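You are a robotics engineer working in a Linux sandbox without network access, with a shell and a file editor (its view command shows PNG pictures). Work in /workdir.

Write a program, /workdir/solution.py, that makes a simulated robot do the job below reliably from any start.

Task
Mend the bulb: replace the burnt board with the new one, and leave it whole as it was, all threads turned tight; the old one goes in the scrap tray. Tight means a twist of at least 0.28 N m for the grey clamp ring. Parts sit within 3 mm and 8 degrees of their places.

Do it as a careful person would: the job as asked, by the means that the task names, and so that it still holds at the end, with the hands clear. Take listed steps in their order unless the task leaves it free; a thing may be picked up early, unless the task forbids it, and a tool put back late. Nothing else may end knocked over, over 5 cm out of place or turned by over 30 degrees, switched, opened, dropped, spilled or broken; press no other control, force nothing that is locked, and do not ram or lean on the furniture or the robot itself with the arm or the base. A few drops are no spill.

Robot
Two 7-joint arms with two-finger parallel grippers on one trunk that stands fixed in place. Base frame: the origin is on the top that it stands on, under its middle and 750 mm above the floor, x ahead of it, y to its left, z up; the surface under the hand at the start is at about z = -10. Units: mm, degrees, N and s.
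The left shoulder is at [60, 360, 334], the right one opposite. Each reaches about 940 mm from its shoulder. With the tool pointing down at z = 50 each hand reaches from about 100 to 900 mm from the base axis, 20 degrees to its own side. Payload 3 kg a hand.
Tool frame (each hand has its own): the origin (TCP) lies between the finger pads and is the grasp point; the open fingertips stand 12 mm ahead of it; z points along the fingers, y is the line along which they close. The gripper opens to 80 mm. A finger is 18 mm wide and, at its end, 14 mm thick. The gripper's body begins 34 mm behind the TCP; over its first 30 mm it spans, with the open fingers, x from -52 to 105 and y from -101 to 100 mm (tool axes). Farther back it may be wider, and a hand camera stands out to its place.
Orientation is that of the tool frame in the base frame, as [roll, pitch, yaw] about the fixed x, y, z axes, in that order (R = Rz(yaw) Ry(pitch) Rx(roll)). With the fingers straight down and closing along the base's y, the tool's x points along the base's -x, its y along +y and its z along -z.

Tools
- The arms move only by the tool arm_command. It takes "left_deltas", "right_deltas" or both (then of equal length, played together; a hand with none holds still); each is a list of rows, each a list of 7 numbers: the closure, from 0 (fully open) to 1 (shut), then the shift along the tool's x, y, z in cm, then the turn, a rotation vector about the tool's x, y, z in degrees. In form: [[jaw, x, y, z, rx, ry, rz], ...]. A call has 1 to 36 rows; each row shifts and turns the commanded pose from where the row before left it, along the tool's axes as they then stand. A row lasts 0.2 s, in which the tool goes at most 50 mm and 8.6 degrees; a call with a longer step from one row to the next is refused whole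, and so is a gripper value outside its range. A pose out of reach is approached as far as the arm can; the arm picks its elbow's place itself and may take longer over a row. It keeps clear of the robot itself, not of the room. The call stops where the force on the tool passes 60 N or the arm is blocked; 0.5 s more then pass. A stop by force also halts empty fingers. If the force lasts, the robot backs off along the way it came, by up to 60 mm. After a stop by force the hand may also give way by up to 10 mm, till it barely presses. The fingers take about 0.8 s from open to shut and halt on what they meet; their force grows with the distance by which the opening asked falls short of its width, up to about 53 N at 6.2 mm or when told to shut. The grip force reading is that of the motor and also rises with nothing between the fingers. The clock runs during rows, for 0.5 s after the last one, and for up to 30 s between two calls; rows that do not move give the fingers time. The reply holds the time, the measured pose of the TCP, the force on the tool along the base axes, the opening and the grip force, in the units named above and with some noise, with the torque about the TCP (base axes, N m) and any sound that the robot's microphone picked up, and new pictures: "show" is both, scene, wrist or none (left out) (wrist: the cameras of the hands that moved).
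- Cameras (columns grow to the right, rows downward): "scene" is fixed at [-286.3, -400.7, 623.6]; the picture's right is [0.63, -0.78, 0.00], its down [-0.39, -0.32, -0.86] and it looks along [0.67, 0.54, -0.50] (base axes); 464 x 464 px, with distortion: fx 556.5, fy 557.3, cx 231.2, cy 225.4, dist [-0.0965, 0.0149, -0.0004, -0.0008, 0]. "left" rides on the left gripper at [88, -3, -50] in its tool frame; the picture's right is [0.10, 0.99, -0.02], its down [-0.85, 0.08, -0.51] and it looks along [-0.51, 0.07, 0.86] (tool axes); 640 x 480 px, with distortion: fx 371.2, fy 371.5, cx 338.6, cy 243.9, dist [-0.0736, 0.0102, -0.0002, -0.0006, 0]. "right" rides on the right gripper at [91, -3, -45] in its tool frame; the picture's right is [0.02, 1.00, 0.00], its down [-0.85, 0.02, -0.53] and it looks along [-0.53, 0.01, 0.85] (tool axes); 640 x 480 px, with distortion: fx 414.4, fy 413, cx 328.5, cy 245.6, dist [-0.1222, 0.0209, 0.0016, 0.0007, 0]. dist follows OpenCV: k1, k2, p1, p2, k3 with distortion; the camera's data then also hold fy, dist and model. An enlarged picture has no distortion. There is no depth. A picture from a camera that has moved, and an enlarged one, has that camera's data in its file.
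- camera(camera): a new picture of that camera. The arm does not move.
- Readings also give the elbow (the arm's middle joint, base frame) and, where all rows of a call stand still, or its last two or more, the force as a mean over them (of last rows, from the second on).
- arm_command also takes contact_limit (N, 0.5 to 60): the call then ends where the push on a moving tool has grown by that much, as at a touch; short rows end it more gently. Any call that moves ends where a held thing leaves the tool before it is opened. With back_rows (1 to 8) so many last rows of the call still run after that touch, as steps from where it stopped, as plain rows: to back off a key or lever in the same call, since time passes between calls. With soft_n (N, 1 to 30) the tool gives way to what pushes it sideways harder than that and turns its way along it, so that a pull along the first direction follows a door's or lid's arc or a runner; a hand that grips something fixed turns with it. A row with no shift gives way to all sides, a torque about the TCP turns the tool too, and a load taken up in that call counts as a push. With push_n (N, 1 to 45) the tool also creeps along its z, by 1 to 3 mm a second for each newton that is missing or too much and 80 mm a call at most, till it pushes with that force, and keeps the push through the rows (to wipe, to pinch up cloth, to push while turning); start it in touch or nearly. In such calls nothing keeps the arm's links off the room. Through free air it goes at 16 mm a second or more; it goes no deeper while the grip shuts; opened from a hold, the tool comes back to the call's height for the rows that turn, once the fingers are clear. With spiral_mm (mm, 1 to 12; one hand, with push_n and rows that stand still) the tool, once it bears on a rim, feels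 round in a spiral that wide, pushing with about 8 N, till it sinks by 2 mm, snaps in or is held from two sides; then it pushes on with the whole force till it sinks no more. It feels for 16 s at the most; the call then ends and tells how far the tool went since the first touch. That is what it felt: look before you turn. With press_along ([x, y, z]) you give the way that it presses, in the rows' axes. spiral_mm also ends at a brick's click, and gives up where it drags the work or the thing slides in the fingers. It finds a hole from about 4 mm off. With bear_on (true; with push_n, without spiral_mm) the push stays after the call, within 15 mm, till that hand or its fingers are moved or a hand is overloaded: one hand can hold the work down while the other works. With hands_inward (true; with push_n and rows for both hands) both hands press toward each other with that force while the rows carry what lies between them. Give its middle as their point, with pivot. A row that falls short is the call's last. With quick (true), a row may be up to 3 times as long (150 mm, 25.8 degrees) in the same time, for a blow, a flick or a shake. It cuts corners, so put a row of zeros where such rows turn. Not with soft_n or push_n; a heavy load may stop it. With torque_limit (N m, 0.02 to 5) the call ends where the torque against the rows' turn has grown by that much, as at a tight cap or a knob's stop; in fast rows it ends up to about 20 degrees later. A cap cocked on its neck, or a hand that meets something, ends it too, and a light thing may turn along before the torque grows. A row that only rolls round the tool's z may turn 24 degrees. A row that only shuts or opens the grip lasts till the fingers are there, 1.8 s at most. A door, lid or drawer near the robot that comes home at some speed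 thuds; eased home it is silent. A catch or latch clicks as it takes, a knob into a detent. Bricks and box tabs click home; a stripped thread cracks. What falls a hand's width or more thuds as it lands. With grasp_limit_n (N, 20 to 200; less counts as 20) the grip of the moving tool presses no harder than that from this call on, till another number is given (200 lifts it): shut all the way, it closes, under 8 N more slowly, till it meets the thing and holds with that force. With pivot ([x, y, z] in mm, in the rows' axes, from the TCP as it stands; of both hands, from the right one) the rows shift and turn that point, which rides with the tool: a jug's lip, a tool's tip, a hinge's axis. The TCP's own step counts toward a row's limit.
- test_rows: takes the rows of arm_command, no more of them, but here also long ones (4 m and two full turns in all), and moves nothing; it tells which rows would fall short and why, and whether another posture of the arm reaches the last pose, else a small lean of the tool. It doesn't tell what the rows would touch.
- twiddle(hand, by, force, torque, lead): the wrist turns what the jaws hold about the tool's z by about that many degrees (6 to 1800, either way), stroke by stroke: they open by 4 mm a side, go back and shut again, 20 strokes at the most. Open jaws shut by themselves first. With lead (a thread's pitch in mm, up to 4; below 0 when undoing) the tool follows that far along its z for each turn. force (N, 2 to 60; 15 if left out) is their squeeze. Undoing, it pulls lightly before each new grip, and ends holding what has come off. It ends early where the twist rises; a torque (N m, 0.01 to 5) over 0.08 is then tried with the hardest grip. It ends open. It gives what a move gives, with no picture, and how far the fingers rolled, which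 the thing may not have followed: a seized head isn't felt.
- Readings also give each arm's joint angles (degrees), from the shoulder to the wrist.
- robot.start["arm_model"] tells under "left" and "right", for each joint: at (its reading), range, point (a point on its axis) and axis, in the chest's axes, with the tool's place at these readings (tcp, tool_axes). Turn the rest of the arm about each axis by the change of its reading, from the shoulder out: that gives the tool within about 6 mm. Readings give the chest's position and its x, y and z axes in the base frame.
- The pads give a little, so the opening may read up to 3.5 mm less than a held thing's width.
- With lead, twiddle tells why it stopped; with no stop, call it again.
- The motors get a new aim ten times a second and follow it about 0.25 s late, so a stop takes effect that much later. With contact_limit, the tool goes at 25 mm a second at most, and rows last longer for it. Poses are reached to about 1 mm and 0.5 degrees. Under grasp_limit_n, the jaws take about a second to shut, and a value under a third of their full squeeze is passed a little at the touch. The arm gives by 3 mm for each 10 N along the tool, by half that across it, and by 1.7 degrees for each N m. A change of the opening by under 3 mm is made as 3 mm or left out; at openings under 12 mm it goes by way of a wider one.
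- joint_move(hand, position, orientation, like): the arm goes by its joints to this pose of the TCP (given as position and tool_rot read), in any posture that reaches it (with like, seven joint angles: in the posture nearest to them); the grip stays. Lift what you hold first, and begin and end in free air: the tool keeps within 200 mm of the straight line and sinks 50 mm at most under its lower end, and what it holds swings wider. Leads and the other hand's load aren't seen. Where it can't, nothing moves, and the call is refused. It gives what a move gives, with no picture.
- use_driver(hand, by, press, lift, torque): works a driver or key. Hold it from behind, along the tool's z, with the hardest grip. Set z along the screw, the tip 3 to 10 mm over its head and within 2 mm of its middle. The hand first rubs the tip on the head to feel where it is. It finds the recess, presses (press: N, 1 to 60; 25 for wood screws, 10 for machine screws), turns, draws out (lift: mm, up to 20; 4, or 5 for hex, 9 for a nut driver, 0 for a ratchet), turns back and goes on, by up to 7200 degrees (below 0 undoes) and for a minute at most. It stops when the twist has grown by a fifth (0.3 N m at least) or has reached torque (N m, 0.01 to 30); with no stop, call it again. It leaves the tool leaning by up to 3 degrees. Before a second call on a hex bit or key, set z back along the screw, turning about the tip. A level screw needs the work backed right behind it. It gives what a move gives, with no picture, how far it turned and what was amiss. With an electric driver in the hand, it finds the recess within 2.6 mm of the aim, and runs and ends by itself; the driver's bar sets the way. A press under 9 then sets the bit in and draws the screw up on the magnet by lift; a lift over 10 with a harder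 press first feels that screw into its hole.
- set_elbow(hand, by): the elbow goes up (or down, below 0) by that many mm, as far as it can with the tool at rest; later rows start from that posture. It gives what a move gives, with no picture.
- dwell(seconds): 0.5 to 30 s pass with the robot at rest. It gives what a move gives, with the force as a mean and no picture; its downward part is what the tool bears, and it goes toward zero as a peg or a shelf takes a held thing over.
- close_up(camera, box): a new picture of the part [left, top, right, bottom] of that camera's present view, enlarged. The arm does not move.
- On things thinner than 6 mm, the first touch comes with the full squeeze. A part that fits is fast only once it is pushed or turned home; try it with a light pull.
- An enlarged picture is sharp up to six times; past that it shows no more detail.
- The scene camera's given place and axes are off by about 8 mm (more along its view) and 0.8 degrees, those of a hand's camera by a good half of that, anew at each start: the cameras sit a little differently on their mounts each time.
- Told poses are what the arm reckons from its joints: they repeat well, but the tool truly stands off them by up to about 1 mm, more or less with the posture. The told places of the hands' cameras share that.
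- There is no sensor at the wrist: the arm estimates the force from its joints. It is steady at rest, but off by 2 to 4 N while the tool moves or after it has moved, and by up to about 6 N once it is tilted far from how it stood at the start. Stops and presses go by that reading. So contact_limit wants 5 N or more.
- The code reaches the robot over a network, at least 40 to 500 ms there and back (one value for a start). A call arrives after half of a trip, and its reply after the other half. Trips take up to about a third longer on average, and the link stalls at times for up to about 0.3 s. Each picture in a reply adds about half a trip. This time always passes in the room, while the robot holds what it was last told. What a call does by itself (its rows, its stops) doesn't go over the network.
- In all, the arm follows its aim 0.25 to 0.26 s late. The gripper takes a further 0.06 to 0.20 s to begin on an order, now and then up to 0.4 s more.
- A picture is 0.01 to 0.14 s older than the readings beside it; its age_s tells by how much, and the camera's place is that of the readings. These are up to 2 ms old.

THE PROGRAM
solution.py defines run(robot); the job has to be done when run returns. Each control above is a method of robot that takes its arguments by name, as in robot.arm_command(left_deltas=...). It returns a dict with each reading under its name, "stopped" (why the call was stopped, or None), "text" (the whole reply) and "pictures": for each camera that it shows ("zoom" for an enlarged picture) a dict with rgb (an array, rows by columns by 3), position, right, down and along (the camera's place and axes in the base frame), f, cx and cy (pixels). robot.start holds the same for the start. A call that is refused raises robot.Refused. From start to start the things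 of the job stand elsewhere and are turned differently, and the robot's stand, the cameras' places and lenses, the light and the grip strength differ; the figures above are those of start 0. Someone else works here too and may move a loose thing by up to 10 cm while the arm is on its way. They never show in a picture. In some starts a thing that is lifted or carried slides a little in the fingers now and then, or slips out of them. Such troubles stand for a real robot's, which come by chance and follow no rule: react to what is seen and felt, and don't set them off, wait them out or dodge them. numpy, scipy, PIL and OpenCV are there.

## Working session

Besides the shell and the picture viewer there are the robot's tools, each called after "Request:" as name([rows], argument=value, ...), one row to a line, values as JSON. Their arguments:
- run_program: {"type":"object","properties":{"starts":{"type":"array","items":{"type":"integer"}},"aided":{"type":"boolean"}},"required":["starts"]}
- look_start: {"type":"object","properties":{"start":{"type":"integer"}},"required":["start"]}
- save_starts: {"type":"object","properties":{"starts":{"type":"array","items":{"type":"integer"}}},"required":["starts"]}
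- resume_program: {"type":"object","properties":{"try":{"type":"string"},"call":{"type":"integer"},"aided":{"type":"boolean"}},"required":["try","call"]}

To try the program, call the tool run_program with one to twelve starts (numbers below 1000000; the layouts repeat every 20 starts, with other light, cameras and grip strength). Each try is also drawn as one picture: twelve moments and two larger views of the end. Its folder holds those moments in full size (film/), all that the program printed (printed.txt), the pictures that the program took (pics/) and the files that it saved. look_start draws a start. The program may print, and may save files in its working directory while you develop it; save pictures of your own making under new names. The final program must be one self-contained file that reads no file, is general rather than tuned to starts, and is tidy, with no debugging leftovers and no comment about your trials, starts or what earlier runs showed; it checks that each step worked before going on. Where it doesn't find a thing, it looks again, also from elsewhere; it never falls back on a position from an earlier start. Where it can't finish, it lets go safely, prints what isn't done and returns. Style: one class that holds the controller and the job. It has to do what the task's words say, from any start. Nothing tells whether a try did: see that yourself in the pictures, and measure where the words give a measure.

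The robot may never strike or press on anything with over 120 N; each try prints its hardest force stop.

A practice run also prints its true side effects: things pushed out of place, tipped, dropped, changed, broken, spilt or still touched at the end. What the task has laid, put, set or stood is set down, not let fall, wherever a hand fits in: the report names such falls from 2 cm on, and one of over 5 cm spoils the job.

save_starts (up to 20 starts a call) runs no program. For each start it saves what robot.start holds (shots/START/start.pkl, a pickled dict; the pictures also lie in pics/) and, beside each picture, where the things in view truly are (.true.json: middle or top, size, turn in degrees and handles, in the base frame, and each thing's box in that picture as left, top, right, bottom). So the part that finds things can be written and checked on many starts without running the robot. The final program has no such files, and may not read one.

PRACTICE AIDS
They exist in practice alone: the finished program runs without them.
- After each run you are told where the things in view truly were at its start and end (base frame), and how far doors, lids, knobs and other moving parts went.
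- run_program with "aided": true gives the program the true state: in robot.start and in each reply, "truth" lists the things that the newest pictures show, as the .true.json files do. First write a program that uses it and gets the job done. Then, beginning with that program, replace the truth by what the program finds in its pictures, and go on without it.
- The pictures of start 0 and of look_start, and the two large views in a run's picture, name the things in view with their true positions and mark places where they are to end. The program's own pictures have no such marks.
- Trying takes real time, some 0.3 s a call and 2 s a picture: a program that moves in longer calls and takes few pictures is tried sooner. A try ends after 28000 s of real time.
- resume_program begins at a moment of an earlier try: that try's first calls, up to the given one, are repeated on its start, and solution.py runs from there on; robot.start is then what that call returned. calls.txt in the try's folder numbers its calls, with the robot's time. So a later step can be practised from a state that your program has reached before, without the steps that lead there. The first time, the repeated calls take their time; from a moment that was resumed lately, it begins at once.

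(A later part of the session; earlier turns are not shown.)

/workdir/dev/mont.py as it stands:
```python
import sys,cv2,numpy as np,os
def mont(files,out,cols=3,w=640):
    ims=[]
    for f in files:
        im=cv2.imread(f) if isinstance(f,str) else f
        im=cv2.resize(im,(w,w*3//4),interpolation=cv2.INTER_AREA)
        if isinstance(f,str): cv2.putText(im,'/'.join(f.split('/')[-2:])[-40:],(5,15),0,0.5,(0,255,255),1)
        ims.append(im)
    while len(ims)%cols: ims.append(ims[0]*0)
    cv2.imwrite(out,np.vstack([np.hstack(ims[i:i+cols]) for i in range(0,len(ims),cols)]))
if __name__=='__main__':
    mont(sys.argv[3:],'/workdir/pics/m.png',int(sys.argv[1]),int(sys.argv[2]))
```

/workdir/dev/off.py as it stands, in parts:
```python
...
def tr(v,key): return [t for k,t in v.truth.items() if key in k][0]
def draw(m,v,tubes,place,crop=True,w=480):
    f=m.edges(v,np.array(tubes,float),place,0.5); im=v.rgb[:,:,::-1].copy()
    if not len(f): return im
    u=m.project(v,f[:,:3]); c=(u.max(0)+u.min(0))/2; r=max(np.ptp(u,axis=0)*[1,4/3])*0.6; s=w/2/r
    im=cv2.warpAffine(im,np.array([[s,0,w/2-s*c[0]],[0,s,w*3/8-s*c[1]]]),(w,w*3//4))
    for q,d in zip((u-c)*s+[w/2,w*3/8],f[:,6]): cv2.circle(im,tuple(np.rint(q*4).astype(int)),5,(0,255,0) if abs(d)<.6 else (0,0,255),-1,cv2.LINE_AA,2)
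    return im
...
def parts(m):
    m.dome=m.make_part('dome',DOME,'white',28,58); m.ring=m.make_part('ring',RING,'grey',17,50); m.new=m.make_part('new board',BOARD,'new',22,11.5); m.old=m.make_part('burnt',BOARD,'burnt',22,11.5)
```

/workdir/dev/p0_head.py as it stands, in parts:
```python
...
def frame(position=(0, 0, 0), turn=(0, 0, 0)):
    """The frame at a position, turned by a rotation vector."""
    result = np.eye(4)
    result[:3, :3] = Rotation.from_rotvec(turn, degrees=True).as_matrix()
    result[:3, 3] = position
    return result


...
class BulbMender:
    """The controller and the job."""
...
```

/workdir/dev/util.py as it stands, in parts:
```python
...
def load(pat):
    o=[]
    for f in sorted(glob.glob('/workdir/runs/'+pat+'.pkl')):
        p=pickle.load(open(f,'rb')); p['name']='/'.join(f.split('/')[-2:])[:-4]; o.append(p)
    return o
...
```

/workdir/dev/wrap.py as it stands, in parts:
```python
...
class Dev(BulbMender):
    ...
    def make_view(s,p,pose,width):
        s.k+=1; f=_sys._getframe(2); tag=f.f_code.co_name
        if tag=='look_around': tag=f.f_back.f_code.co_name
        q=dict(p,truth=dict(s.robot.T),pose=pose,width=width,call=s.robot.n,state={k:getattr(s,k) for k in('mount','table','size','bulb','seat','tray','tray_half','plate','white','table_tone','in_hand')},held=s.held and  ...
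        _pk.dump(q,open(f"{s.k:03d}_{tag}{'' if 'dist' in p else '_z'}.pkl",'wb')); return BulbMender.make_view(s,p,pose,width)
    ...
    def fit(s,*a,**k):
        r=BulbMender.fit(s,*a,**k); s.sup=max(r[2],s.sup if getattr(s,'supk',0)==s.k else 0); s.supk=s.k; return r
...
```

View /workdir/runs/019_start2/film.png

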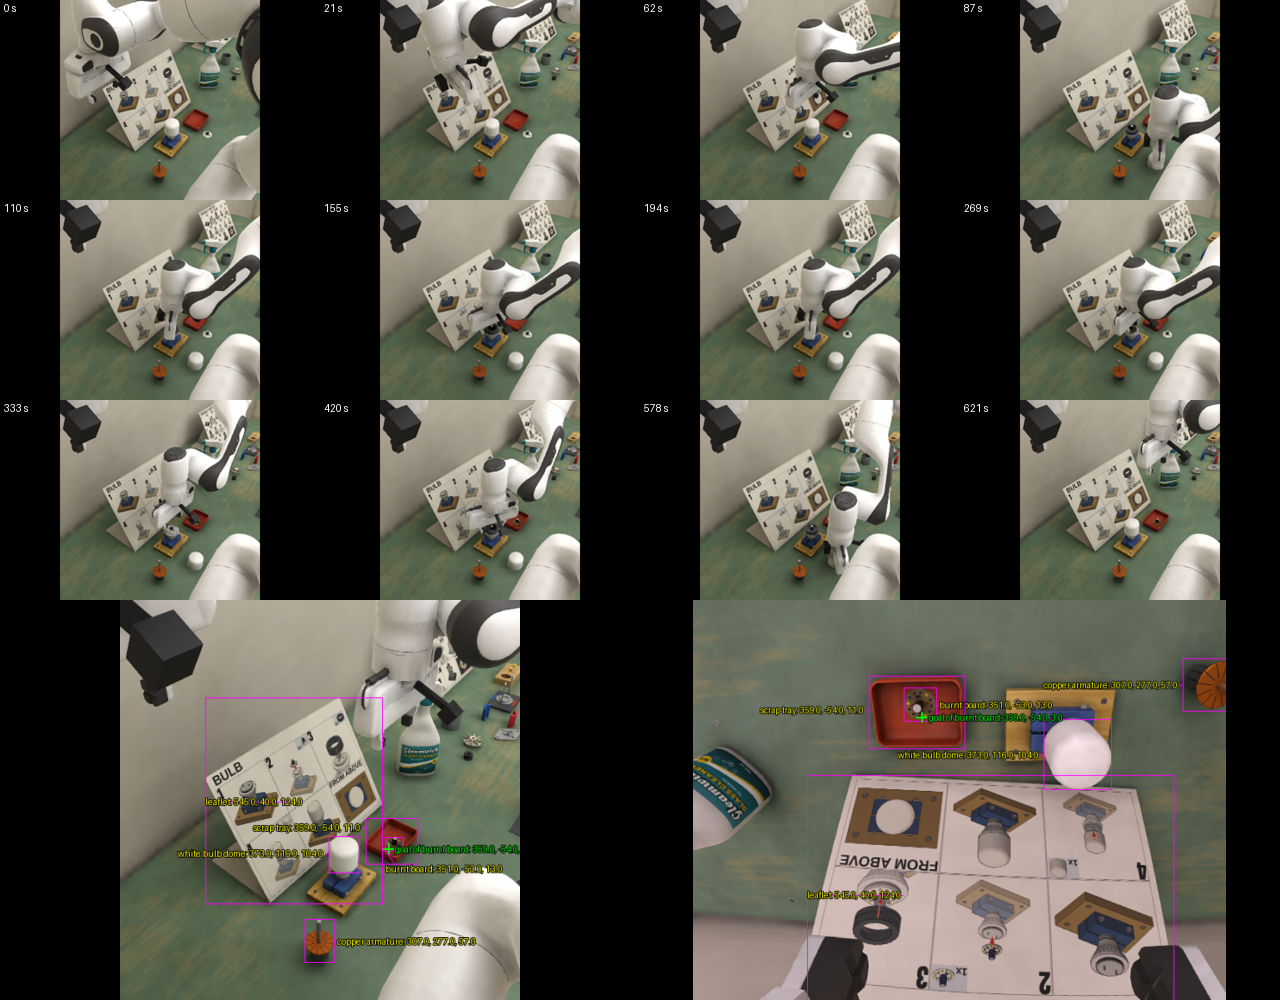

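```bash
cd /workdir/runs/019_start2 && grep -n -A400 'STEP remove_dome' log.txt | sed -e 's/\[-*180.0, -*0.0, /[D /' | cut -d- -f2- | grep '#' | cut -c4-200 | sed -n '1,32p;105,160p'
```

```text
#46 t61.9 n1 [382.1, 130.0, 235.0] [179.9, -0.1, 179.9] F [-1.3, -2.5, -0.5] Mz -0.08 w 80.1 0.0 q [-53, -48, 98, 113, 52, 68, 23] grasp_l200
#48 t64.1 n6 [373.4, 115.9, 149.8] [179.9, 0.0, 179.9] F [0.0, -1.3, -0.9] Mz 0.0 w 80.1 0.0 q [-56, -52, 106, 118, 60, 60, 19]
#50 t65.6 n2 [373.4, 115.9, 149.9] [179.9, 0.0, 179.9] F [0.0, -1.4, -0.9] Mz 0.0 w 80.1 0.0 q [-56, -52, 106, 118, 60, 60, 19]
#51 t68.3 n10 [374.2, 115.7, 106.9] [179.9, -0.1, 179.9] F [-0.9, -0.8, 0.4] Mz 0.11 w 80.1 0.1 q [-60, -52, 113, 118, 62, 55, 18] contact9
#52 t70.1 n1 [374.2, 115.5, 107.0] [179.9, 0.0, 179.8] F [-2.0, -1.3, 0.6] Mz 0.03 w 57.1 29.8 q [-60, -52, 113, 118, 62, 55, 18] grasp_l35
#53 t72.6 n9 [373.9, 115.7, 122.4] [179.9, 0.0, 179.9] F [0.2, -1.4, -2.7] Mz -0.17 w 57.1 30.4 q [-59, -51, 111, 118, 60, 56, 19] heard: pop
#54 t74.2 n4 [373.7, 116.1, 148.8] [179.9, 0.0, 179.9] F [-0.8, -2.2, -2.0] Mz -0.1 w 57.3 29.8 q [-57, -49, 108, 118, 57, 58, 20]
#56 t77.7 n12 [240.7, 139.7, 56.6] [-179.9, 0.2, -150.1] F [-1.3, -3.5, 0.6] Mz -0.17 w 57.3 29.6 q [-53, -43, 127, 125, 58, 40, 2]
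#57 t78.8 n2 [240.9, 139.7, 56.7] [-179.9, 0.2, -150.1] F [-1.3, -3.5, 0.6] Mz -0.16 w 57.3 30.3 q [-53, -43, 127, 125, 58, 40, 2]
#58 t80.5 n5 [240.6, 140.4, 38.8] [-179.9, 0.2, -150.1] F [-0.9, -2.0, -0.1] Mz 0.12 w 57.3 30.0 q [-57, -44, 131, 124, 58, 38, 1] contact9
#59 t83.6 n16 [241.4, 140.8, 25.9] [-180.0, 0.1, -150.1] F [-0.7, -2.0, 0.8] Mz -0.04 w 57.3 30.2 q [-58, -46, 132, 123, 60, 37, 0] contact6 stopped in row 12 (right hand): the force on the tool ch
#60 t84.8 n1 [241.4, 140.8, 25.8] [-180.0, 0.1, -150.1] F [-0.4, -1.8, 0.0] Mz -0.04 w 77.4 0.1 q [-58, -46, 132, 123, 60, 37, 0] grasp_l200
#61 t86.5 n5 [241.0, 139.9, 70.7] [-180.0, 0.1, -150.1] F [-2.4, -1.2, -2.6] Mz -0.05 w 77.4 0.1 q [-53, -41, 126, 126, 55, 40, 3]
#64 t91.0 n16 [348.9, 135.5, 177.5] [-180.0, -0.2, -60.1] F [-3.9, -2.2, -1.1] Mz 0.03 w 77.4 0.0 q [-69, -25, 127, 120, 28, 46, -79]
#67 t97.2 n24 [374.2, 128.5, 181.8] [179.7, 15.1, -160.1] F [-1.2, -1.2, -0.3] Mz -0.06 w 77.4 0.0 q [-58, -29, 118, 127, 32, 29, 18]
#69 t98.8 n1 [374.3, 128.4, 181.8] [179.7, 15.1, -160.1] F [-1.3, -1.2, -0.3] Mz -0.06 w 72.2 0.1 q [-58, -29, 118, 127, 32, 29, 18] grasp_l200
#72 t102.2 n11 [373.2, 115.4, 127.2] [180.0, 0.2, 160.0] F [-1.0, -2.2, 0.2] Mz 0.02 w 72.2 0.0 q [-66, -38, 121, 120, 46, 47, 46]
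#73 t104.4 n7 [373.1, 115.4, 97.4] [180.0, 0.2, 160.0] F [-2.1, -2.6, -0.8] Mz 0.02 w 72.2 0.1 q [-69, -41, 125, 119, 49, 45, 44] contact9
#74 t106.2 n1 [373.1, 115.6, 97.5] [180.0, 0.2, 160.0] F [-1.8, -2.2, -0.8] Mz 0.04 w 49.5 30.6 q [-69, -41, 125, 119, 49, 45, 44] grasp_l200
#75 t107.7 n4 [373.1, 115.7, 97.7] [180.0, -0.1, -149.8] F [-2.2, -2.6, 0.5] Mz 0.07 w 49.5 29.8 q [-76, -36, 133, 120, 40, 40, 0]
#76 t108.9 n2 [373.1, 115.7, 97.7] [180.0, -0.1, -149.9] F [-0.2, -0.1, -7.0] Mz 0.07 w 49.5 29.8 q [-76, -36, 133, 120, 40, 40, 0]
#77 t110.1 n2 [373.1, 115.7, 97.7] [180.0, -0.1, -149.9] F [-2.2, -2.6, 0.5] Mz 0.07 w 49.5 29.6 q [-76, -36, 133, 120, 40, 40, 0]
#78 t111.4 n1 [373.1, 115.7, 97.7] [180.0, -0.1, -149.9] F [-2.2, -2.4, 0.5] Mz 0.03 w 63.6 0.1 q [-76, -36, 133, 120, 40, 40, 0] grasp_l200
#79 t112.9 n4 [372.7, 115.8, 97.8] [-180.0, 0.1, 159.9] F [-1.6, -1.3, 0.0] Mz -0.03 w 63.6 0.0 q [-69, -41, 126, 119, 49, 44, 44]
#80 t114.6 n1 [372.7, 115.6, 97.7] [-179.9, 0.1, 160.0] F [-1.6, -1.3, 0.1] Mz -0.04 w 49.3 30.2 q [-69, -41, 126, 119, 49, 44, 44] grasp_l200
#81 t116.1 n4 [372.9, 115.1, 98.0] [D -149.7] F [-2.1, -2.6, -0.8] Mz 0.02 w 49.3 29.4 q [-76, -35, 133, 120, 40, 40, 0]
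#82 t117.2 n2 [372.9, 115.1, 98.0] [D -149.7] F [-0.1, 0.2, -8.3] Mz 0.02 w 49.3 29.9 q [-76, -35, 133, 120, 40, 40, 0]
#83 t118.4 n2 [372.9, 115.1, 98.0] [D -149.7] F [-2.2, -2.2, -0.8] Mz 0.01 w 49.3 29.6 q [-76, -35, 133, 120, 40, 40, 0]
#84 t119.5 n1 [372.9, 115.2, 98.0] [D -149.7] F [-2.1, -2.1, -0.8] Mz 0.0 w 63.2 0.1 q [-76, -35, 133, 120, 40, 40, 0] grasp_l200
#85 t121.0 n4 [372.9, 116.0, 98.1] [180.0, 0.1, 160.1] F [0.2, -1.0, -2.4] Mz -0.05 w 63.2 0.0 q [-69, -41, 126, 119, 49, 44, 44]
#86 t122.8 n1 [372.8, 115.6, 97.9] [-179.9, 0.1, 160.2] F [-0.9, -0.8, -2.2] Mz 0.02 w 49.0 29.5 q [-69, -41, 126, 119, 49, 44, 44] grasp_l200
#87 t124.4 n4 [372.9, 115.1, 98.1] [180.0, 0.1, -149.9] F [-0.5, -2.0, -0.8] Mz -0.05 w 49.0 29.9 q [-76, -35, 133, 120, 40, 40, 0]
#160 t227.5 n2 [372.8, 115.1, 102.1] [-180.0, -0.1, -150.0] F [2.0, 1.6, -9.4] Mz 0.12 w 49.5 29.4 q [-75, -36, 131, 120, 41, 41, -1]
#161 t228.6 n2 [372.8, 115.1, 102.0] [-180.0, -0.1, -150.0] F [0.1, -0.6, -1.8] Mz 0.13 w 49.5 30.1 q [-75, -36, 131, 120, 41, 41, -1]
#162 t229.7 n1 [372.8, 115.2, 102.1] [-180.0, -0.1, -150.0] F [0.2, -0.2, -1.9] Mz 0.08 w 63.6 0.0 q [-75, -36, 131, 120, 41, 41, -1] grasp_l200
#163 t231.2 n4 [372.6, 115.6, 102.1] [179.9, 0.0, 160.2] F [-0.4, -2.1, -0.6] Mz -0.01 w 63.6 0.0 q [-68, -41, 124, 119, 50, 45, 44]
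#164 t233.1 n1 [372.7, 115.5, 102.0] [179.9, 0.0, 160.3] F [-0.2, -1.9, -0.6] Mz -0.04 w 49.1 29.2 q [-68, -41, 124, 119, 49, 45, 44] grasp_l200
#165 t234.7 n4 [372.7, 115.5, 102.2] [179.9, -0.1, -149.9] F [-2.1, -3.4, -0.3] Mz -0.11 w 49.1 29.7 q [-75, -36, 132, 120, 41, 41, -1]
#166 t235.8 n2 [372.7, 115.8, 105.7] [179.9, -0.1, -150.0] F [0.0, -1.4, -1.0] Mz -0.16 w 49.1 29.6 q [-75, -35, 131, 120, 41, 41, 0]
#167 t238.3 n9 [372.6, 115.8, 121.2] [179.9, -0.1, -150.0] F [-0.1, -0.3, -1.9] Mz -0.09 w 49.1 29.7 q [-73, -34, 129, 120, 39, 43, 0]
#168 t239.9 n4 [372.8, 115.3, 147.3] [179.9, -0.1, -150.0] F [-1.5, -1.7, -2.0] Mz -0.1 w 49.1 29.8 q [-70, -31, 126, 121, 36, 45, 2]
#170 t247.5 n24 [140.3, -20.6, 48.3] [-179.9, -0.1, -29.9] F [-1.4, -1.7, -1.4] Mz 0.03 w 49.0 28.8 q [31, 14, 33, 160, -48, 11, -38]
#171 t248.6 n2 [140.2, -20.6, 48.4] [-179.9, -0.1, -29.9] F [-1.5, -1.6, -1.3] Mz 0.04 w 49.0 28.8 q [31, 14, 33, 160, -48, 11, -38]
#172 t250.3 n5 [139.8, -20.6, 29.7] [-179.9, -0.1, -29.9] F [-0.3, -0.7, 0.7] Mz 0.02 w 49.0 28.8 q [38, 19, 25, 157, -58, 9, -30] contact9
#173 t253.0 n16 [139.9, -20.8, 18.2] [180.0, -0.1, -29.9] F [-0.7, -1.2, 2.0] Mz -0.02 w 49.0 29.8 q [41, 21, 21, 155, -63, 8, -25] contact6 stopped in row 10 (right hand): the force on the tool ch
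#174 t254.4 n1 [139.9, -20.8, 18.1] [-179.9, -0.1, -29.9] F [-0.9, -1.3, 1.0] Mz -0.03 w 68.9 0.0 q [41, 21, 20, 155, -63, 8, -25] grasp_l200
#175 t255.9 n4 [140.3, -20.5, 48.4] [180.0, -0.1, -29.9] F [-1.6, -1.7, -2.1] Mz -0.07 w 68.9 0.0 q [31, 14, 33, 160, -48, 11, -38]
#177 t257.7 n1 [140.2, -20.4, 48.2] [180.0, -0.1, -29.9] F [-1.6, -1.8, -2.1] Mz -0.06 w 33.8 0.1 q [31, 14, 33, 159, -48, 11, -38] grasp_l200
#179 t264.7 n27 [373.1, 115.1, 137.3] [-179.9, -0.3, -180.0] F [-2.1, -2.0, 1.4] Mz -0.19 w 33.8 0.0 q [-61, -43, 115, 119, 51, 52, 23]
#181 t266.3 n2 [372.7, 115.5, 137.4] [-179.9, -0.2, -179.9] F [-0.9, -2.7, 0.8] Mz -0.07 w 33.8 0.1 q [-61, -43, 115, 119, 51, 52, 23]
#182 t268.7 n8 [373.1, 115.4, 107.0] [-179.9, -0.2, -179.9] F [-1.4, -2.2, 0.7] Mz 0.0 w 33.8 0.1 q [-64, -45, 119, 119, 55, 50, 21] contact9
#183 t269.9 n1 [373.1, 115.4, 106.9] [-179.9, -0.2, -179.9] F [-1.4, -2.1, 0.6] Mz 0.01 w 11.1 29.7 q [-64, -45, 119, 119, 55, 50, 21] grasp_l200
#184 t272.5 n9 [372.9, 115.0, 122.9] [-179.9, -0.2, -179.9] F [-1.1, -1.9, -1.9] Mz -0.11 w 10.9 30.4 q [-63, -44, 117, 119, 53, 51, 22]
#185 t274.0 n4 [372.6, 115.2, 148.7] [-179.9, -0.2, -179.9] F [0.1, -1.5, -3.4] Mz -0.03 w 11.2 30.0 q [-60, -42, 113, 119, 50, 53, 23]
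#187 t277.3 n10 [349.4, -51.8, 77.1] [-179.8, 10.0, -179.8] F [0.3, -1.5, 1.0] Mz -0.05 w 11.2 29.8 q [-55, -33, 118, 149, 65, 21, 5]
#189 t278.7 n2 [349.4, -51.9, 77.1] [-179.8, 10.0, -179.8] F [0.4, -1.5, 1.1] Mz -0.04 w 11.2 29.8 q [-55, -33, 118, 149, 65, 21, 5]
#190 t281.3 n9 [349.1, -53.0, 39.4] [179.8, 9.7, -179.9] F [-0.8, -0.9, 0.1] Mz 0.03 w 11.2 30.0 q [-65, -37, 129, 145, 76, 19, -3] contact9
#191 t284.3 n16 [350.2, -52.7, 26.4] [179.8, 9.7, -179.9] F [-1.8, 0.3, 0.0] Mz 0.01 w 11.2 29.7 q [-67, -39, 132, 144, 79, 19, -5] contact6 stopped in row 12 (right hand): the force on the tool ch
#192 t285.6 n1 [350.4, -52.7, 26.5] [179.8, 9.7, -179.9] F [-1.8, 0.4, 0.2] Mz 0.01 w 31.3 0.1 q [-67, -39, 132, 144, 79, 19, -5] grasp_l200
#193 t287.1 n4 [349.7, -52.7, 59.0] [179.8, 9.7, -179.9] F [0.6, 0.4, -1.9] Mz 0.0 w 31.3 0.0 q [-60, -34, 124, 147, 70, 20, 0]
#197 t293.4 n22 [345.8, 140.4, 164.4] [179.8, -0.3, -60.0] F [-0.8, -2.3, -1.0] Mz -0.06 w 31.3 0.1 q [-70, -28, 129, 119, 30, 46, -80]
#200 t299.0 n21 [383.5, 131.2, 171.1] [-180.0, 15.1, -160.0] F [1.5, -1.0, 1.4] Mz 0.07 w 31.3 0.1 q [-70, -25, 129, 127, 20, 26, 25]
#203 t301.9 n8 [390.3, 121.1, 171.5] [-180.0, 14.8, 159.9] F [-0.3, -0.3, -0.1] Mz -0.13 w 31.3 0.1 q [-61, -35, 118, 121, 24, 40, 63]
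#205 t303.7 n1 [390.6, 121.0, 171.6] [-180.0, 14.9, 159.9] F [-0.3, -0.3, -0.2] Mz -0.14 w 34.2 0.0 q [-61, -35, 118, 121, 24, 40, 63] grasp_l200
#207 t306.7 n9 [300.8, -7.1, 118.4] [179.9, -0.2, -179.9] F [-1.5, -0.4, -0.4] Mz 0.05 w 34.2 0.0 q [-12, 11, 64, 150, -24, 26, 72]
#210 t308.6 n1 [300.9, -7.2, 118.6] [179.9, -0.2, -179.9] F [-1.4, -0.3, -0.4] Mz 0.05 w 34.2 0.0 q [-12, 11, 64, 150, -24, 26, 72] grasp_l200
#212 t310.7 n5 [280.0, -21.6, 50.5] [-180.0, -0.1, -179.9] F [-1.0, -2.5, -0.9] Mz -0.01 w 34.2 0.0 q [6, 21, 40, 150, -48, 18, 91]
#214 t312.3 n2 [279.7, -21.5, 50.4] [179.9, -0.1, -179.9] F [-1.0, -1.9, -0.9] Mz -0.05 w 34.2 0.1 q [6, 21, 40, 150, -48, 18, 91]
#215 t314.4 n7 [280.2, -21.1, 20.5] [179.9, -0.1, -179.9] F [-1.2, -1.1, 0.8] Mz -0.12 w 34.2 0.0 q [14, 27, 31, 147, -57, 16, 98] contact9
#216 t315.8 n1 [279.8, -20.8, 20.5] [179.9, -0.1, -179.9] F [-0.8, -1.0, 0.7] Mz -0.12 w 11.1 30.3 q [14, 27, 31, 147, -57, 16, 98] grasp_l200
#217 t318.3 n9 [279.8, -21.1, 36.6] [179.9, -0.1, -179.9] F [-0.9, -3.5, -1.8] Mz -0.12 w 11.2 29.4 q [10, 24, 35, 149, -52, 17, 95]
#218 t319.8 n4 [280.2, -20.9, 62.5] [179.9, -0.2, 180.0] F [-0.6, -2.2, -2.6] Mz -0.14 w 11.2 30.5 q [4, 19, 43, 151, -43, 19, 88]
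#220 t323.1 n10 [373.3, 115.6, 131.5] [179.8, 0.1, 177.9] F [-1.4, -1.4, -0.3] Mz -0.11 w 11.2 30.1 q [11, 29, 45, 121, -32, 41, 80]
#222 t324.6 n2 [372.8, 116.1, 131.5] [-179.8, 0.4, 176.0] F [-1.1, -3.0, -1.2] Mz -0.1 w 11.2 30.4 q [12, 29, 45, 121, -32, 41, 82]
#223 t326.1 n4 [372.9, 115.9, 119.3] [-179.8, 0.4, 175.9] F [-0.2, -2.8, -0.4] Mz 0.04 w 11.2 30.0 q [13, 30, 43, 121, -33, 40, 83] contact9
#224 t328.7 n16 [373.0, 116.5, 107.9] [-179.8, 0.4, 175.9] F [-1.9, -3.7, 1.2] Mz -0.06 w 11.2 29.9 q [14, 32, 42, 121, -35, 39, 84] contact6 stopped in row 9 (right hand): the force on the tool ch
#225 t329.9 n1 [373.0, 116.5, 107.9] [-179.8, 0.4, 175.9] F [-1.8, -3.7, 0.8] Mz -0.05 w 31.3 0.0 q [14, 32, 42, 121, -35, 39, 84] grasp_l200
#226 t331.4 n4 [372.8, 115.6, 140.3] [-179.8, 0.4, 175.9] F [-0.2, 0.7, -1.7] Mz 0.01 w 31.3 0.0 q [11, 28, 45, 121, -30, 42, 81]
#228 t333.1 n1 [372.8, 115.8, 140.1] [-179.8, 0.4, 175.9] F [-0.1, 0.7, -1.8] Mz 0.0 w 71.2 0.1 q [11, 28, 45, 121, -30, 42, 81] grasp_l200
#230 t340.7 n33 [139.4, -20.2, 45.3] [D 20.1] F [0.5, -1.1, -0.8] Mz -0.04 w 71.2 0.1 q [-6, 38, 65, 155, -80, 34, -68]
#232 t342.2 n2 [139.4, -20.3, 45.2] [D 20.0] F [0.5, -1.0, -0.9] Mz -0.04 w 71.2 0.0 q [-6, 38, 65, 155, -80, 34, -68]
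#233 t344.4 n7 [139.5, -20.4, 16.6] [D 20.1] F [-1.3, -1.2, 3.2] Mz -0.04 w 71.2 0.0 q [0, 42, 57, 152, -88, 34, -63] contact9
#234 t346.2 n1 [139.5, -20.4, 16.6] [D 20.1] F [-1.2, -1.1, 3.2] Mz -0.05 w 49.1 30.1 q [0, 42, 57, 152, -88, 34, -63] grasp_l200
#235 t348.7 n9 [139.5, -20.4, 32.7] [D 20.0] F [-0.8, -2.3, -3.4] Mz -0.01 w 49.1 29.8 q [-3, 39, 61, 154, -84, 34, -66]
#236 t350.2 n4 [139.4, -20.3, 58.5] [D 20.0] F [-0.6, -1.5, -0.2] Mz -0.08 w 49.1 29.6 q [-9, 36, 69, 156, -76, 34, -70]
#238 t357.7 n32 [372.9, 114.9, 142.5] [-179.9, 0.5, -170.2] F [-1.2, -1.2, -0.9] Mz -0.01 w 48.8 28.7 q [12, 26, 44, 122, -29, 41, 66]
#240 t359.7 n2 [373.8, 115.3, 142.4] [179.9, -0.2, -170.2] F [-1.1, -2.0, -0.9] Mz 0.05 w 48.6 28.2 q [12, 27, 44, 121, -28, 41, 66]
#241 t361.8 n7 [373.6, 115.0, 117.1] [179.9, -0.2, -170.2] F [-1.4, -1.6, 0.6] Mz -0.09 w 48.6 28.3 q [13, 30, 43, 121, -32, 39, 68] contact9
```

```bash
cd /workdir/dev && cat util.py off.py ed.py && ls ../runs/019_start2 | head -60 && du -sh ../runs/019_start2
```

```text
import pickle,glob,numpy as np,cv2,sys,os
sys.path.insert(0,'/workdir/dev')
from mont import mont
np.set_printoptions(precision=2,suppress=True,linewidth=200)
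def load(pat):
    o=[]
    for f in sorted(glob.glob('/workdir/runs/'+pat+'.pkl')):
        p=pickle.load(open(f,'rb')); p['name']='/'.join(f.split('/')[-2:])[:-4]; o.append(p)
    return o
def show(ps,cols=5,w=384):
    ims=[]
    for p in ps:
        im=cv2.resize(np.ascontiguousarray(p['rgb'][:,:,::-1]),(w,w*3//4),interpolation=cv2.INTER_AREA); cv2.putText(im,p.get('name',''),(3,12),0,0.42,(0,255,255),1); ims.append(im)
    mont(ims,'/workdir/pics/m.png',cols,w)
if __name__=='__main__':
    show(sum([load(a) for a in sys.argv[3:]],[]),int(sys.argv[1]),int(sys.argv[2]))
from util import *
import time
def build(files=('p0_head.py','p1_vision.py','p2_find.py')):
    ns={}; exec(compile(''.join(open('/workdir/dev/'+f).read() for f in files if os.path.exists('/workdir/dev/'+f)),'sol','exec'),ns); return ns
NS=build(); globals().update({k:v for k,v in NS.items() if not k.startswith('__')})
def pose6(p):
    if len(p['pose'])==6: return p['pose']
    r,pi,y=Rotation.from_matrix(p['pose'][1]).as_euler('xyz',degrees=True); return np.r_[p['pose'][0],y-180,-pi,r-180]
def setup(run,n=11,fresh=False):
    m=BulbMender.__new__(BulbMender); m.mount=np.eye(4); ps=load(run+'/*')
    mk=lambda p:m.make_view(p,pose6(p),p['width'])
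    vs=[mk(p) for p in ps if not p['name'].endswith('_z')][:n]; m.learn_colours(vs); f=f'/workdir/runs/{run}/cal.pk'
    if os.path.exists(f) and not fresh: m.mount,m.table=pickle.load(open(f,'rb'))[:2]
    else: m.calibrate(vs); pickle.dump((m.mount,m.table),open(f,'wb'))
    vs=[mk(p) for p in ps]
    for v,p in zip(vs,ps): v.name=p['name']; v.truth=p.get('truth'); v.tag=p['name'].split('/')[1].split('_',1)[1]
    return m,vs
def tr(v,key): return [t for k,t in v.truth.items() if key in k][0]
def draw(m,v,tubes,place,crop=True,w=480):
    f=m.edges(v,np.array(tubes,float),place,0.5); im=v.rgb[:,:,::-1].copy()
    if not len(f): return im
    u=m.project(v,f[:,:3]); c=(u.max(0)+u.min(0))/2; r=max(np.ptp(u,axis=0)*[1,4/3])*0.6; s=w/2/r
    im=cv2.warpAffine(im,np.array([[s,0,w/2-s*c[0]],[0,s,w*3/8-s*c[1]]]),(w,w*3//4))
    for q,d in zip((u-c)*s+[w/2,w*3/8],f[:,6]): cv2.circle(im,tuple(np.rint(q*4).astype(int)),5,(0,255,0) if abs(d)<.6 else (0,0,255),-1,cv2.LINE_AA,2)
    return im
RUNS=sorted((r.split('/')[-1] for r in glob.glob('/workdir/runs/01[678]*')),key=lambda r:r[-2:])
def parts(m):
    m.dome=m.make_part('dome',DOME,'white',28,58); m.ring=m.make_part('ring',RING,'grey',17,50); m.new=m.make_part('new board',BOARD,'new',22,11.5); m.old=m.make_part('burnt',BOARD,'burnt',22,11.5)
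class Ed:
    def __init__(s,f): s.f='/workdir/dev/'+f; s.s=open(s.f).read()
    def __enter__(s): return s
    def __exit__(s,t,*a):
        if t is None: open(s.f,'w').write(s.s)
    def rep(s,a,b):
        assert s.s.count(a)==1,(s.s.count(a),a); s.s=s.s.replace(a,b)
    def between(s,a,b,new):
        i=s.s.index(a); j=s.s.index(b,i); s.s=s.s[:i]+new+s.s[j:]
    def method(s,name,new):
        import re
        i=s.s.index(f'    def {name}('); m=re.search(r'\n(    def |    @|    # ---|\ndef )',s.s[i+5:]); j=i+5+m.start()+1 if m else len(s.s)
        s.s=s.s[:i]+(new.strip('\n')+'\n\n' if new else '')+s.s[j:]
001_sweep.pkl
002_sweep.pkl
003_sweep.pkl
004_sweep.pkl
005_sweep.pkl
006_sweep.pkl
007_sweep.pkl
008_sweep.pkl
009_sweep.pkl
010_sweep.pkl
011_sweep.pkl
012_survey.pkl
013_survey.pkl
014_survey.pkl
015_confirm_z.pkl
016_confirm_z.pkl
017_measure_ring_z.pkl
018_measure_ring_z.pkl
019_confirm_z.pkl
020_confirm_z.pkl
021_scrap_old_board.pkl
022_confirm_z.pkl
023_scrap_old_board.pkl
024_measure_pins_z.pkl
025_measure_pins_z.pkl
026_measure_pins_z.pkl
027_fit_new_board.pkl
028_confirm_z.pkl
029_confirm_z.pkl
030_inspect_held_z.pkl
031_confirm_z.pkl
032_confirm_z.pkl
033_inspect_held_z.pkl
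034_confirm_z.pkl
035_confirm_z.pkl
036_confirm_z.pkl
037_inspect_held_z.pkl
038_inspect_held_z.pkl
039_confirm_z.pkl
040_confirm_z.pkl
calls.txt
film
film.png
log.txt
pics
printed.txt
solution.py
53M	../runs/019_start2
```

```bash
cd /workdir/dev && cat >> off.py <<'EOF'
def restore(pat):
    """mender state and view as saved by the dev wrapper"""
    out=[]
    for p in load(pat):
        m=BulbMender.__new__(BulbMender); m.__dict__.update(p['state']); m.held=None
        if m.bulb is not None:
            parts(m)
            for x,k in ((m.dome,'dome'),(m.ring,'clamp ring'),(m.old,'burnt board'),(m.new,'new board')):
                x.place=p['places'].get(k); x.name=k
                if p['held']==k: m.held=x
        v=m.make_view(p,p['pose'],p['width']); v.name=p['name']; v.truth=p['truth']; v.p=p; out.append((m,v))
    return out
EOF
python3 util.py 3 530 '019_start2/03[03789]*' '019_start2/020*' '019_start2/031*' '019_start2/024*' '019_start2/028*'
```

```text
(no output)
```

View /workdir/pics/m.png

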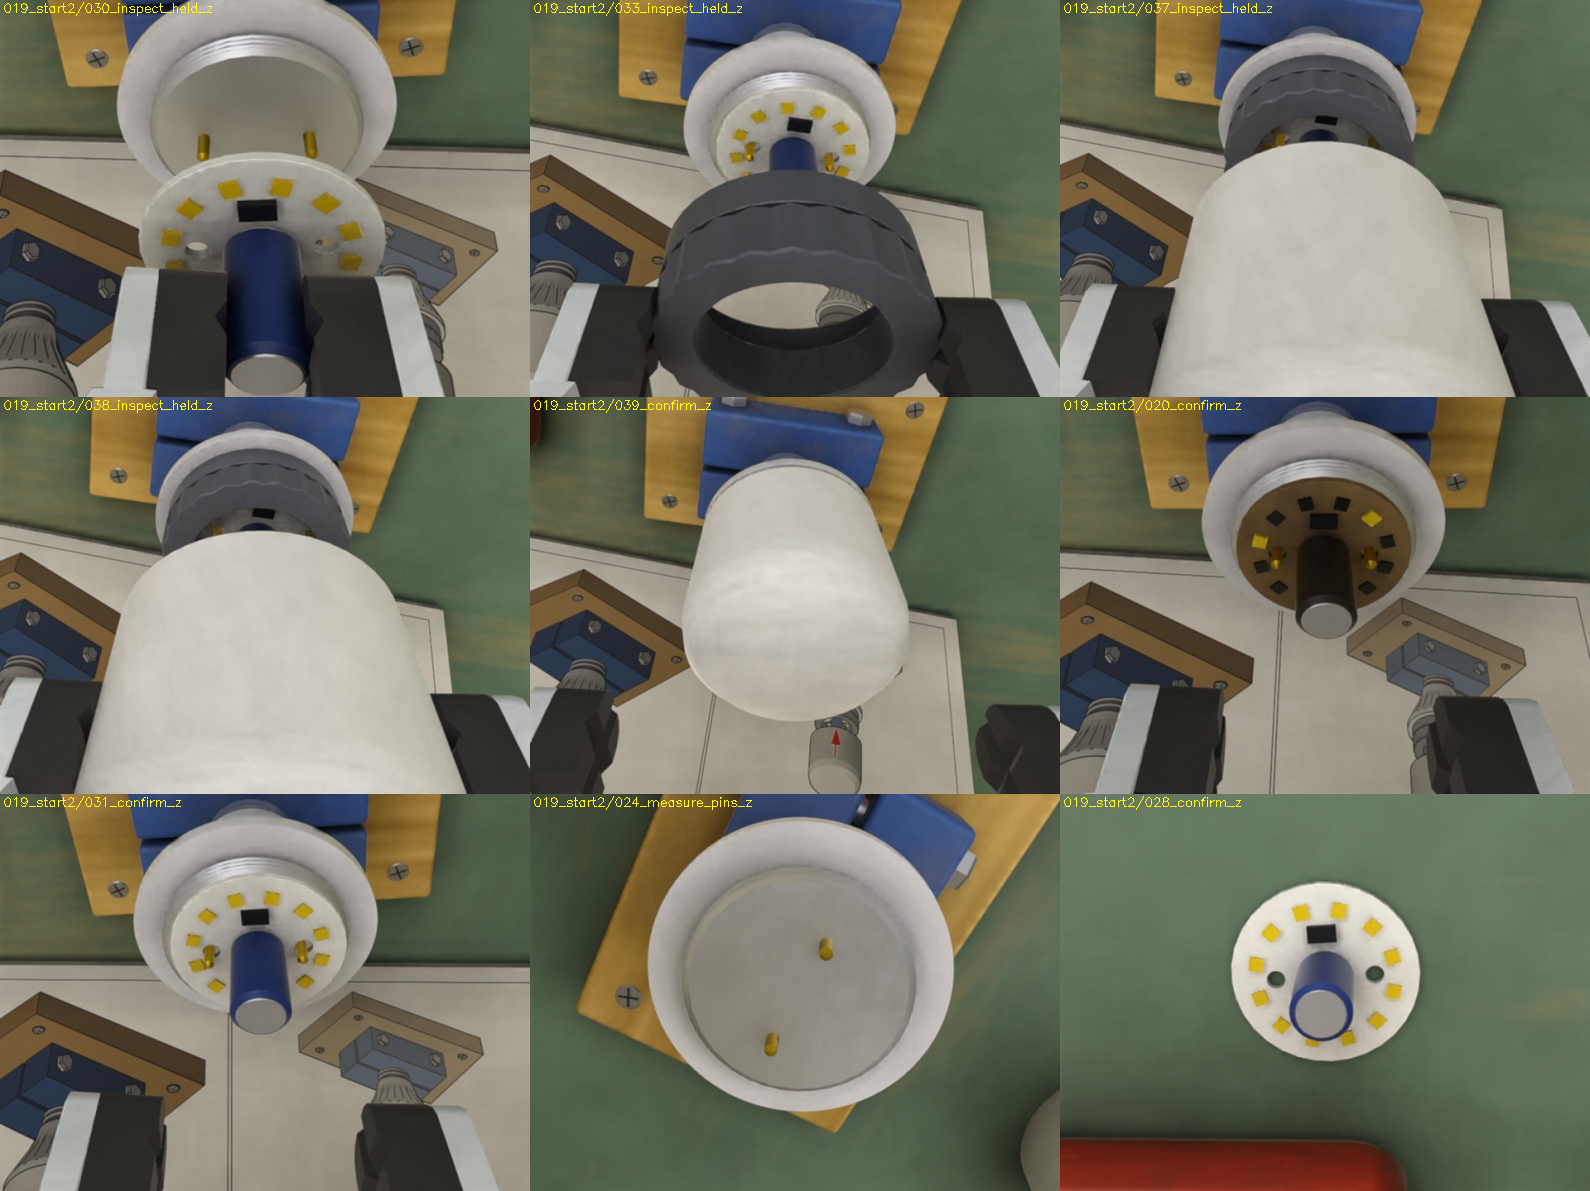

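```bash
cd /workdir/dev && cat > t6.py <<'EOF'
from off import *
ims=[]
for m,v in restore(sys.argv[1]):
    part=m.held; tool=v.tool; t=tr(v,part.name); print(v.name,t['centre'],t['foot_top_z'],t['tilt'])
    R=[]
    for x,z,pitch in product((0,-4,4),(0,4),(0,-7,7)):
        s=tool@frame([x,0,z],[0,pitch,0])@m.in_hand
        P,g,sup=m.fit([v],part.tubes,s,[3,1,3,.3,3,3,0],tool[:3,:3],2.5); R.append((sup,P))
        if sup>.7 or len(R)==1: print(x,z,pitch,P[:3,3],np.degrees(P[:2,2]),round(sup,2))
    ims+=[draw(m,v,part.tubes,P) for P in (tool@m.in_hand,R[0][1],max(R,key=lambda r:r[0])[1])]
mont(ims,'/workdir/pics/m.png',3,480)
EOF
python3 t6.py '019_start2/03[78]*'
```

```text
019_start2/037_inspect_held_z [372.0, 115.0, 146.0] [122.0, 170.0] 0
0 0 0 [375.09 116.05 120.35] [-1.67 -0.23] 0.81
0 0 -7 [375.07 116.05 121.75] [-4.99 -0.81] 0.83
0 4 0 [375.19 116.07 119.91] [-1.03 -0.13] 0.83
0 4 -7 [375.19 116.09 121.21] [-4.12 -0.66] 0.83
0 4 7 [374.92 115.92 118.22] [3.32 0.64] 0.84
-4 0 0 [375.15 116.06 120.28] [-1.71 -0.24] 0.81
-4 0 -7 [375.15 116.07 121.63] [-4.96 -0.81] 0.83
-4 0 7 [374.99 115.97 118.87] [1.9  0.39] 0.84
-4 4 0 [375.25 116.08 119.85] [-1.09 -0.14] 0.83
-4 4 -7 [375.27 116.1  121.12] [-4.16 -0.67] 0.83
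-4 4 7 [375.01 115.94 118.23] [3.05 0.59] 0.84
4 0 -7 [374.99 116.03 121.9 ] [-5.07 -0.82] 0.83
019_start2/038_inspect_held_z [370.0, 115.0, 149.0] [125.0, 174.0] 1
0 0 0 [369.94 114.6  126.02] [1.05 0.05] 0.89
0 0 -7 [370.12 114.63 127.37] [-2.54 -0.59] 0.89
0 0 7 [369.7  114.52 124.84] [4.23 0.62] 0.89
0 4 0 [369.97 114.61 125.69] [1.62 0.15] 0.89
0 4 -7 [370.84 114.8  125.73] [-5.22 -1.03] 0.81
-4 0 0 [369.99 114.61 125.98] [1.   0.04] 0.89
-4 0 -7 [370.24 114.66 127.22] [-2.6  -0.59] 0.89
-4 0 7 [369.76 114.54 124.84] [4.06 0.59] 0.89
-4 4 0 [370.02 114.62 125.66] [1.53 0.13] 0.89
-4 4 7 [369.83 114.58 124.26] [4.95 0.74] 0.86
4 0 0 [369.89 114.59 126.06] [1.12 0.06] 0.89
4 0 -7 [370.04 114.62 127.44] [-2.44 -0.57] 0.89
```

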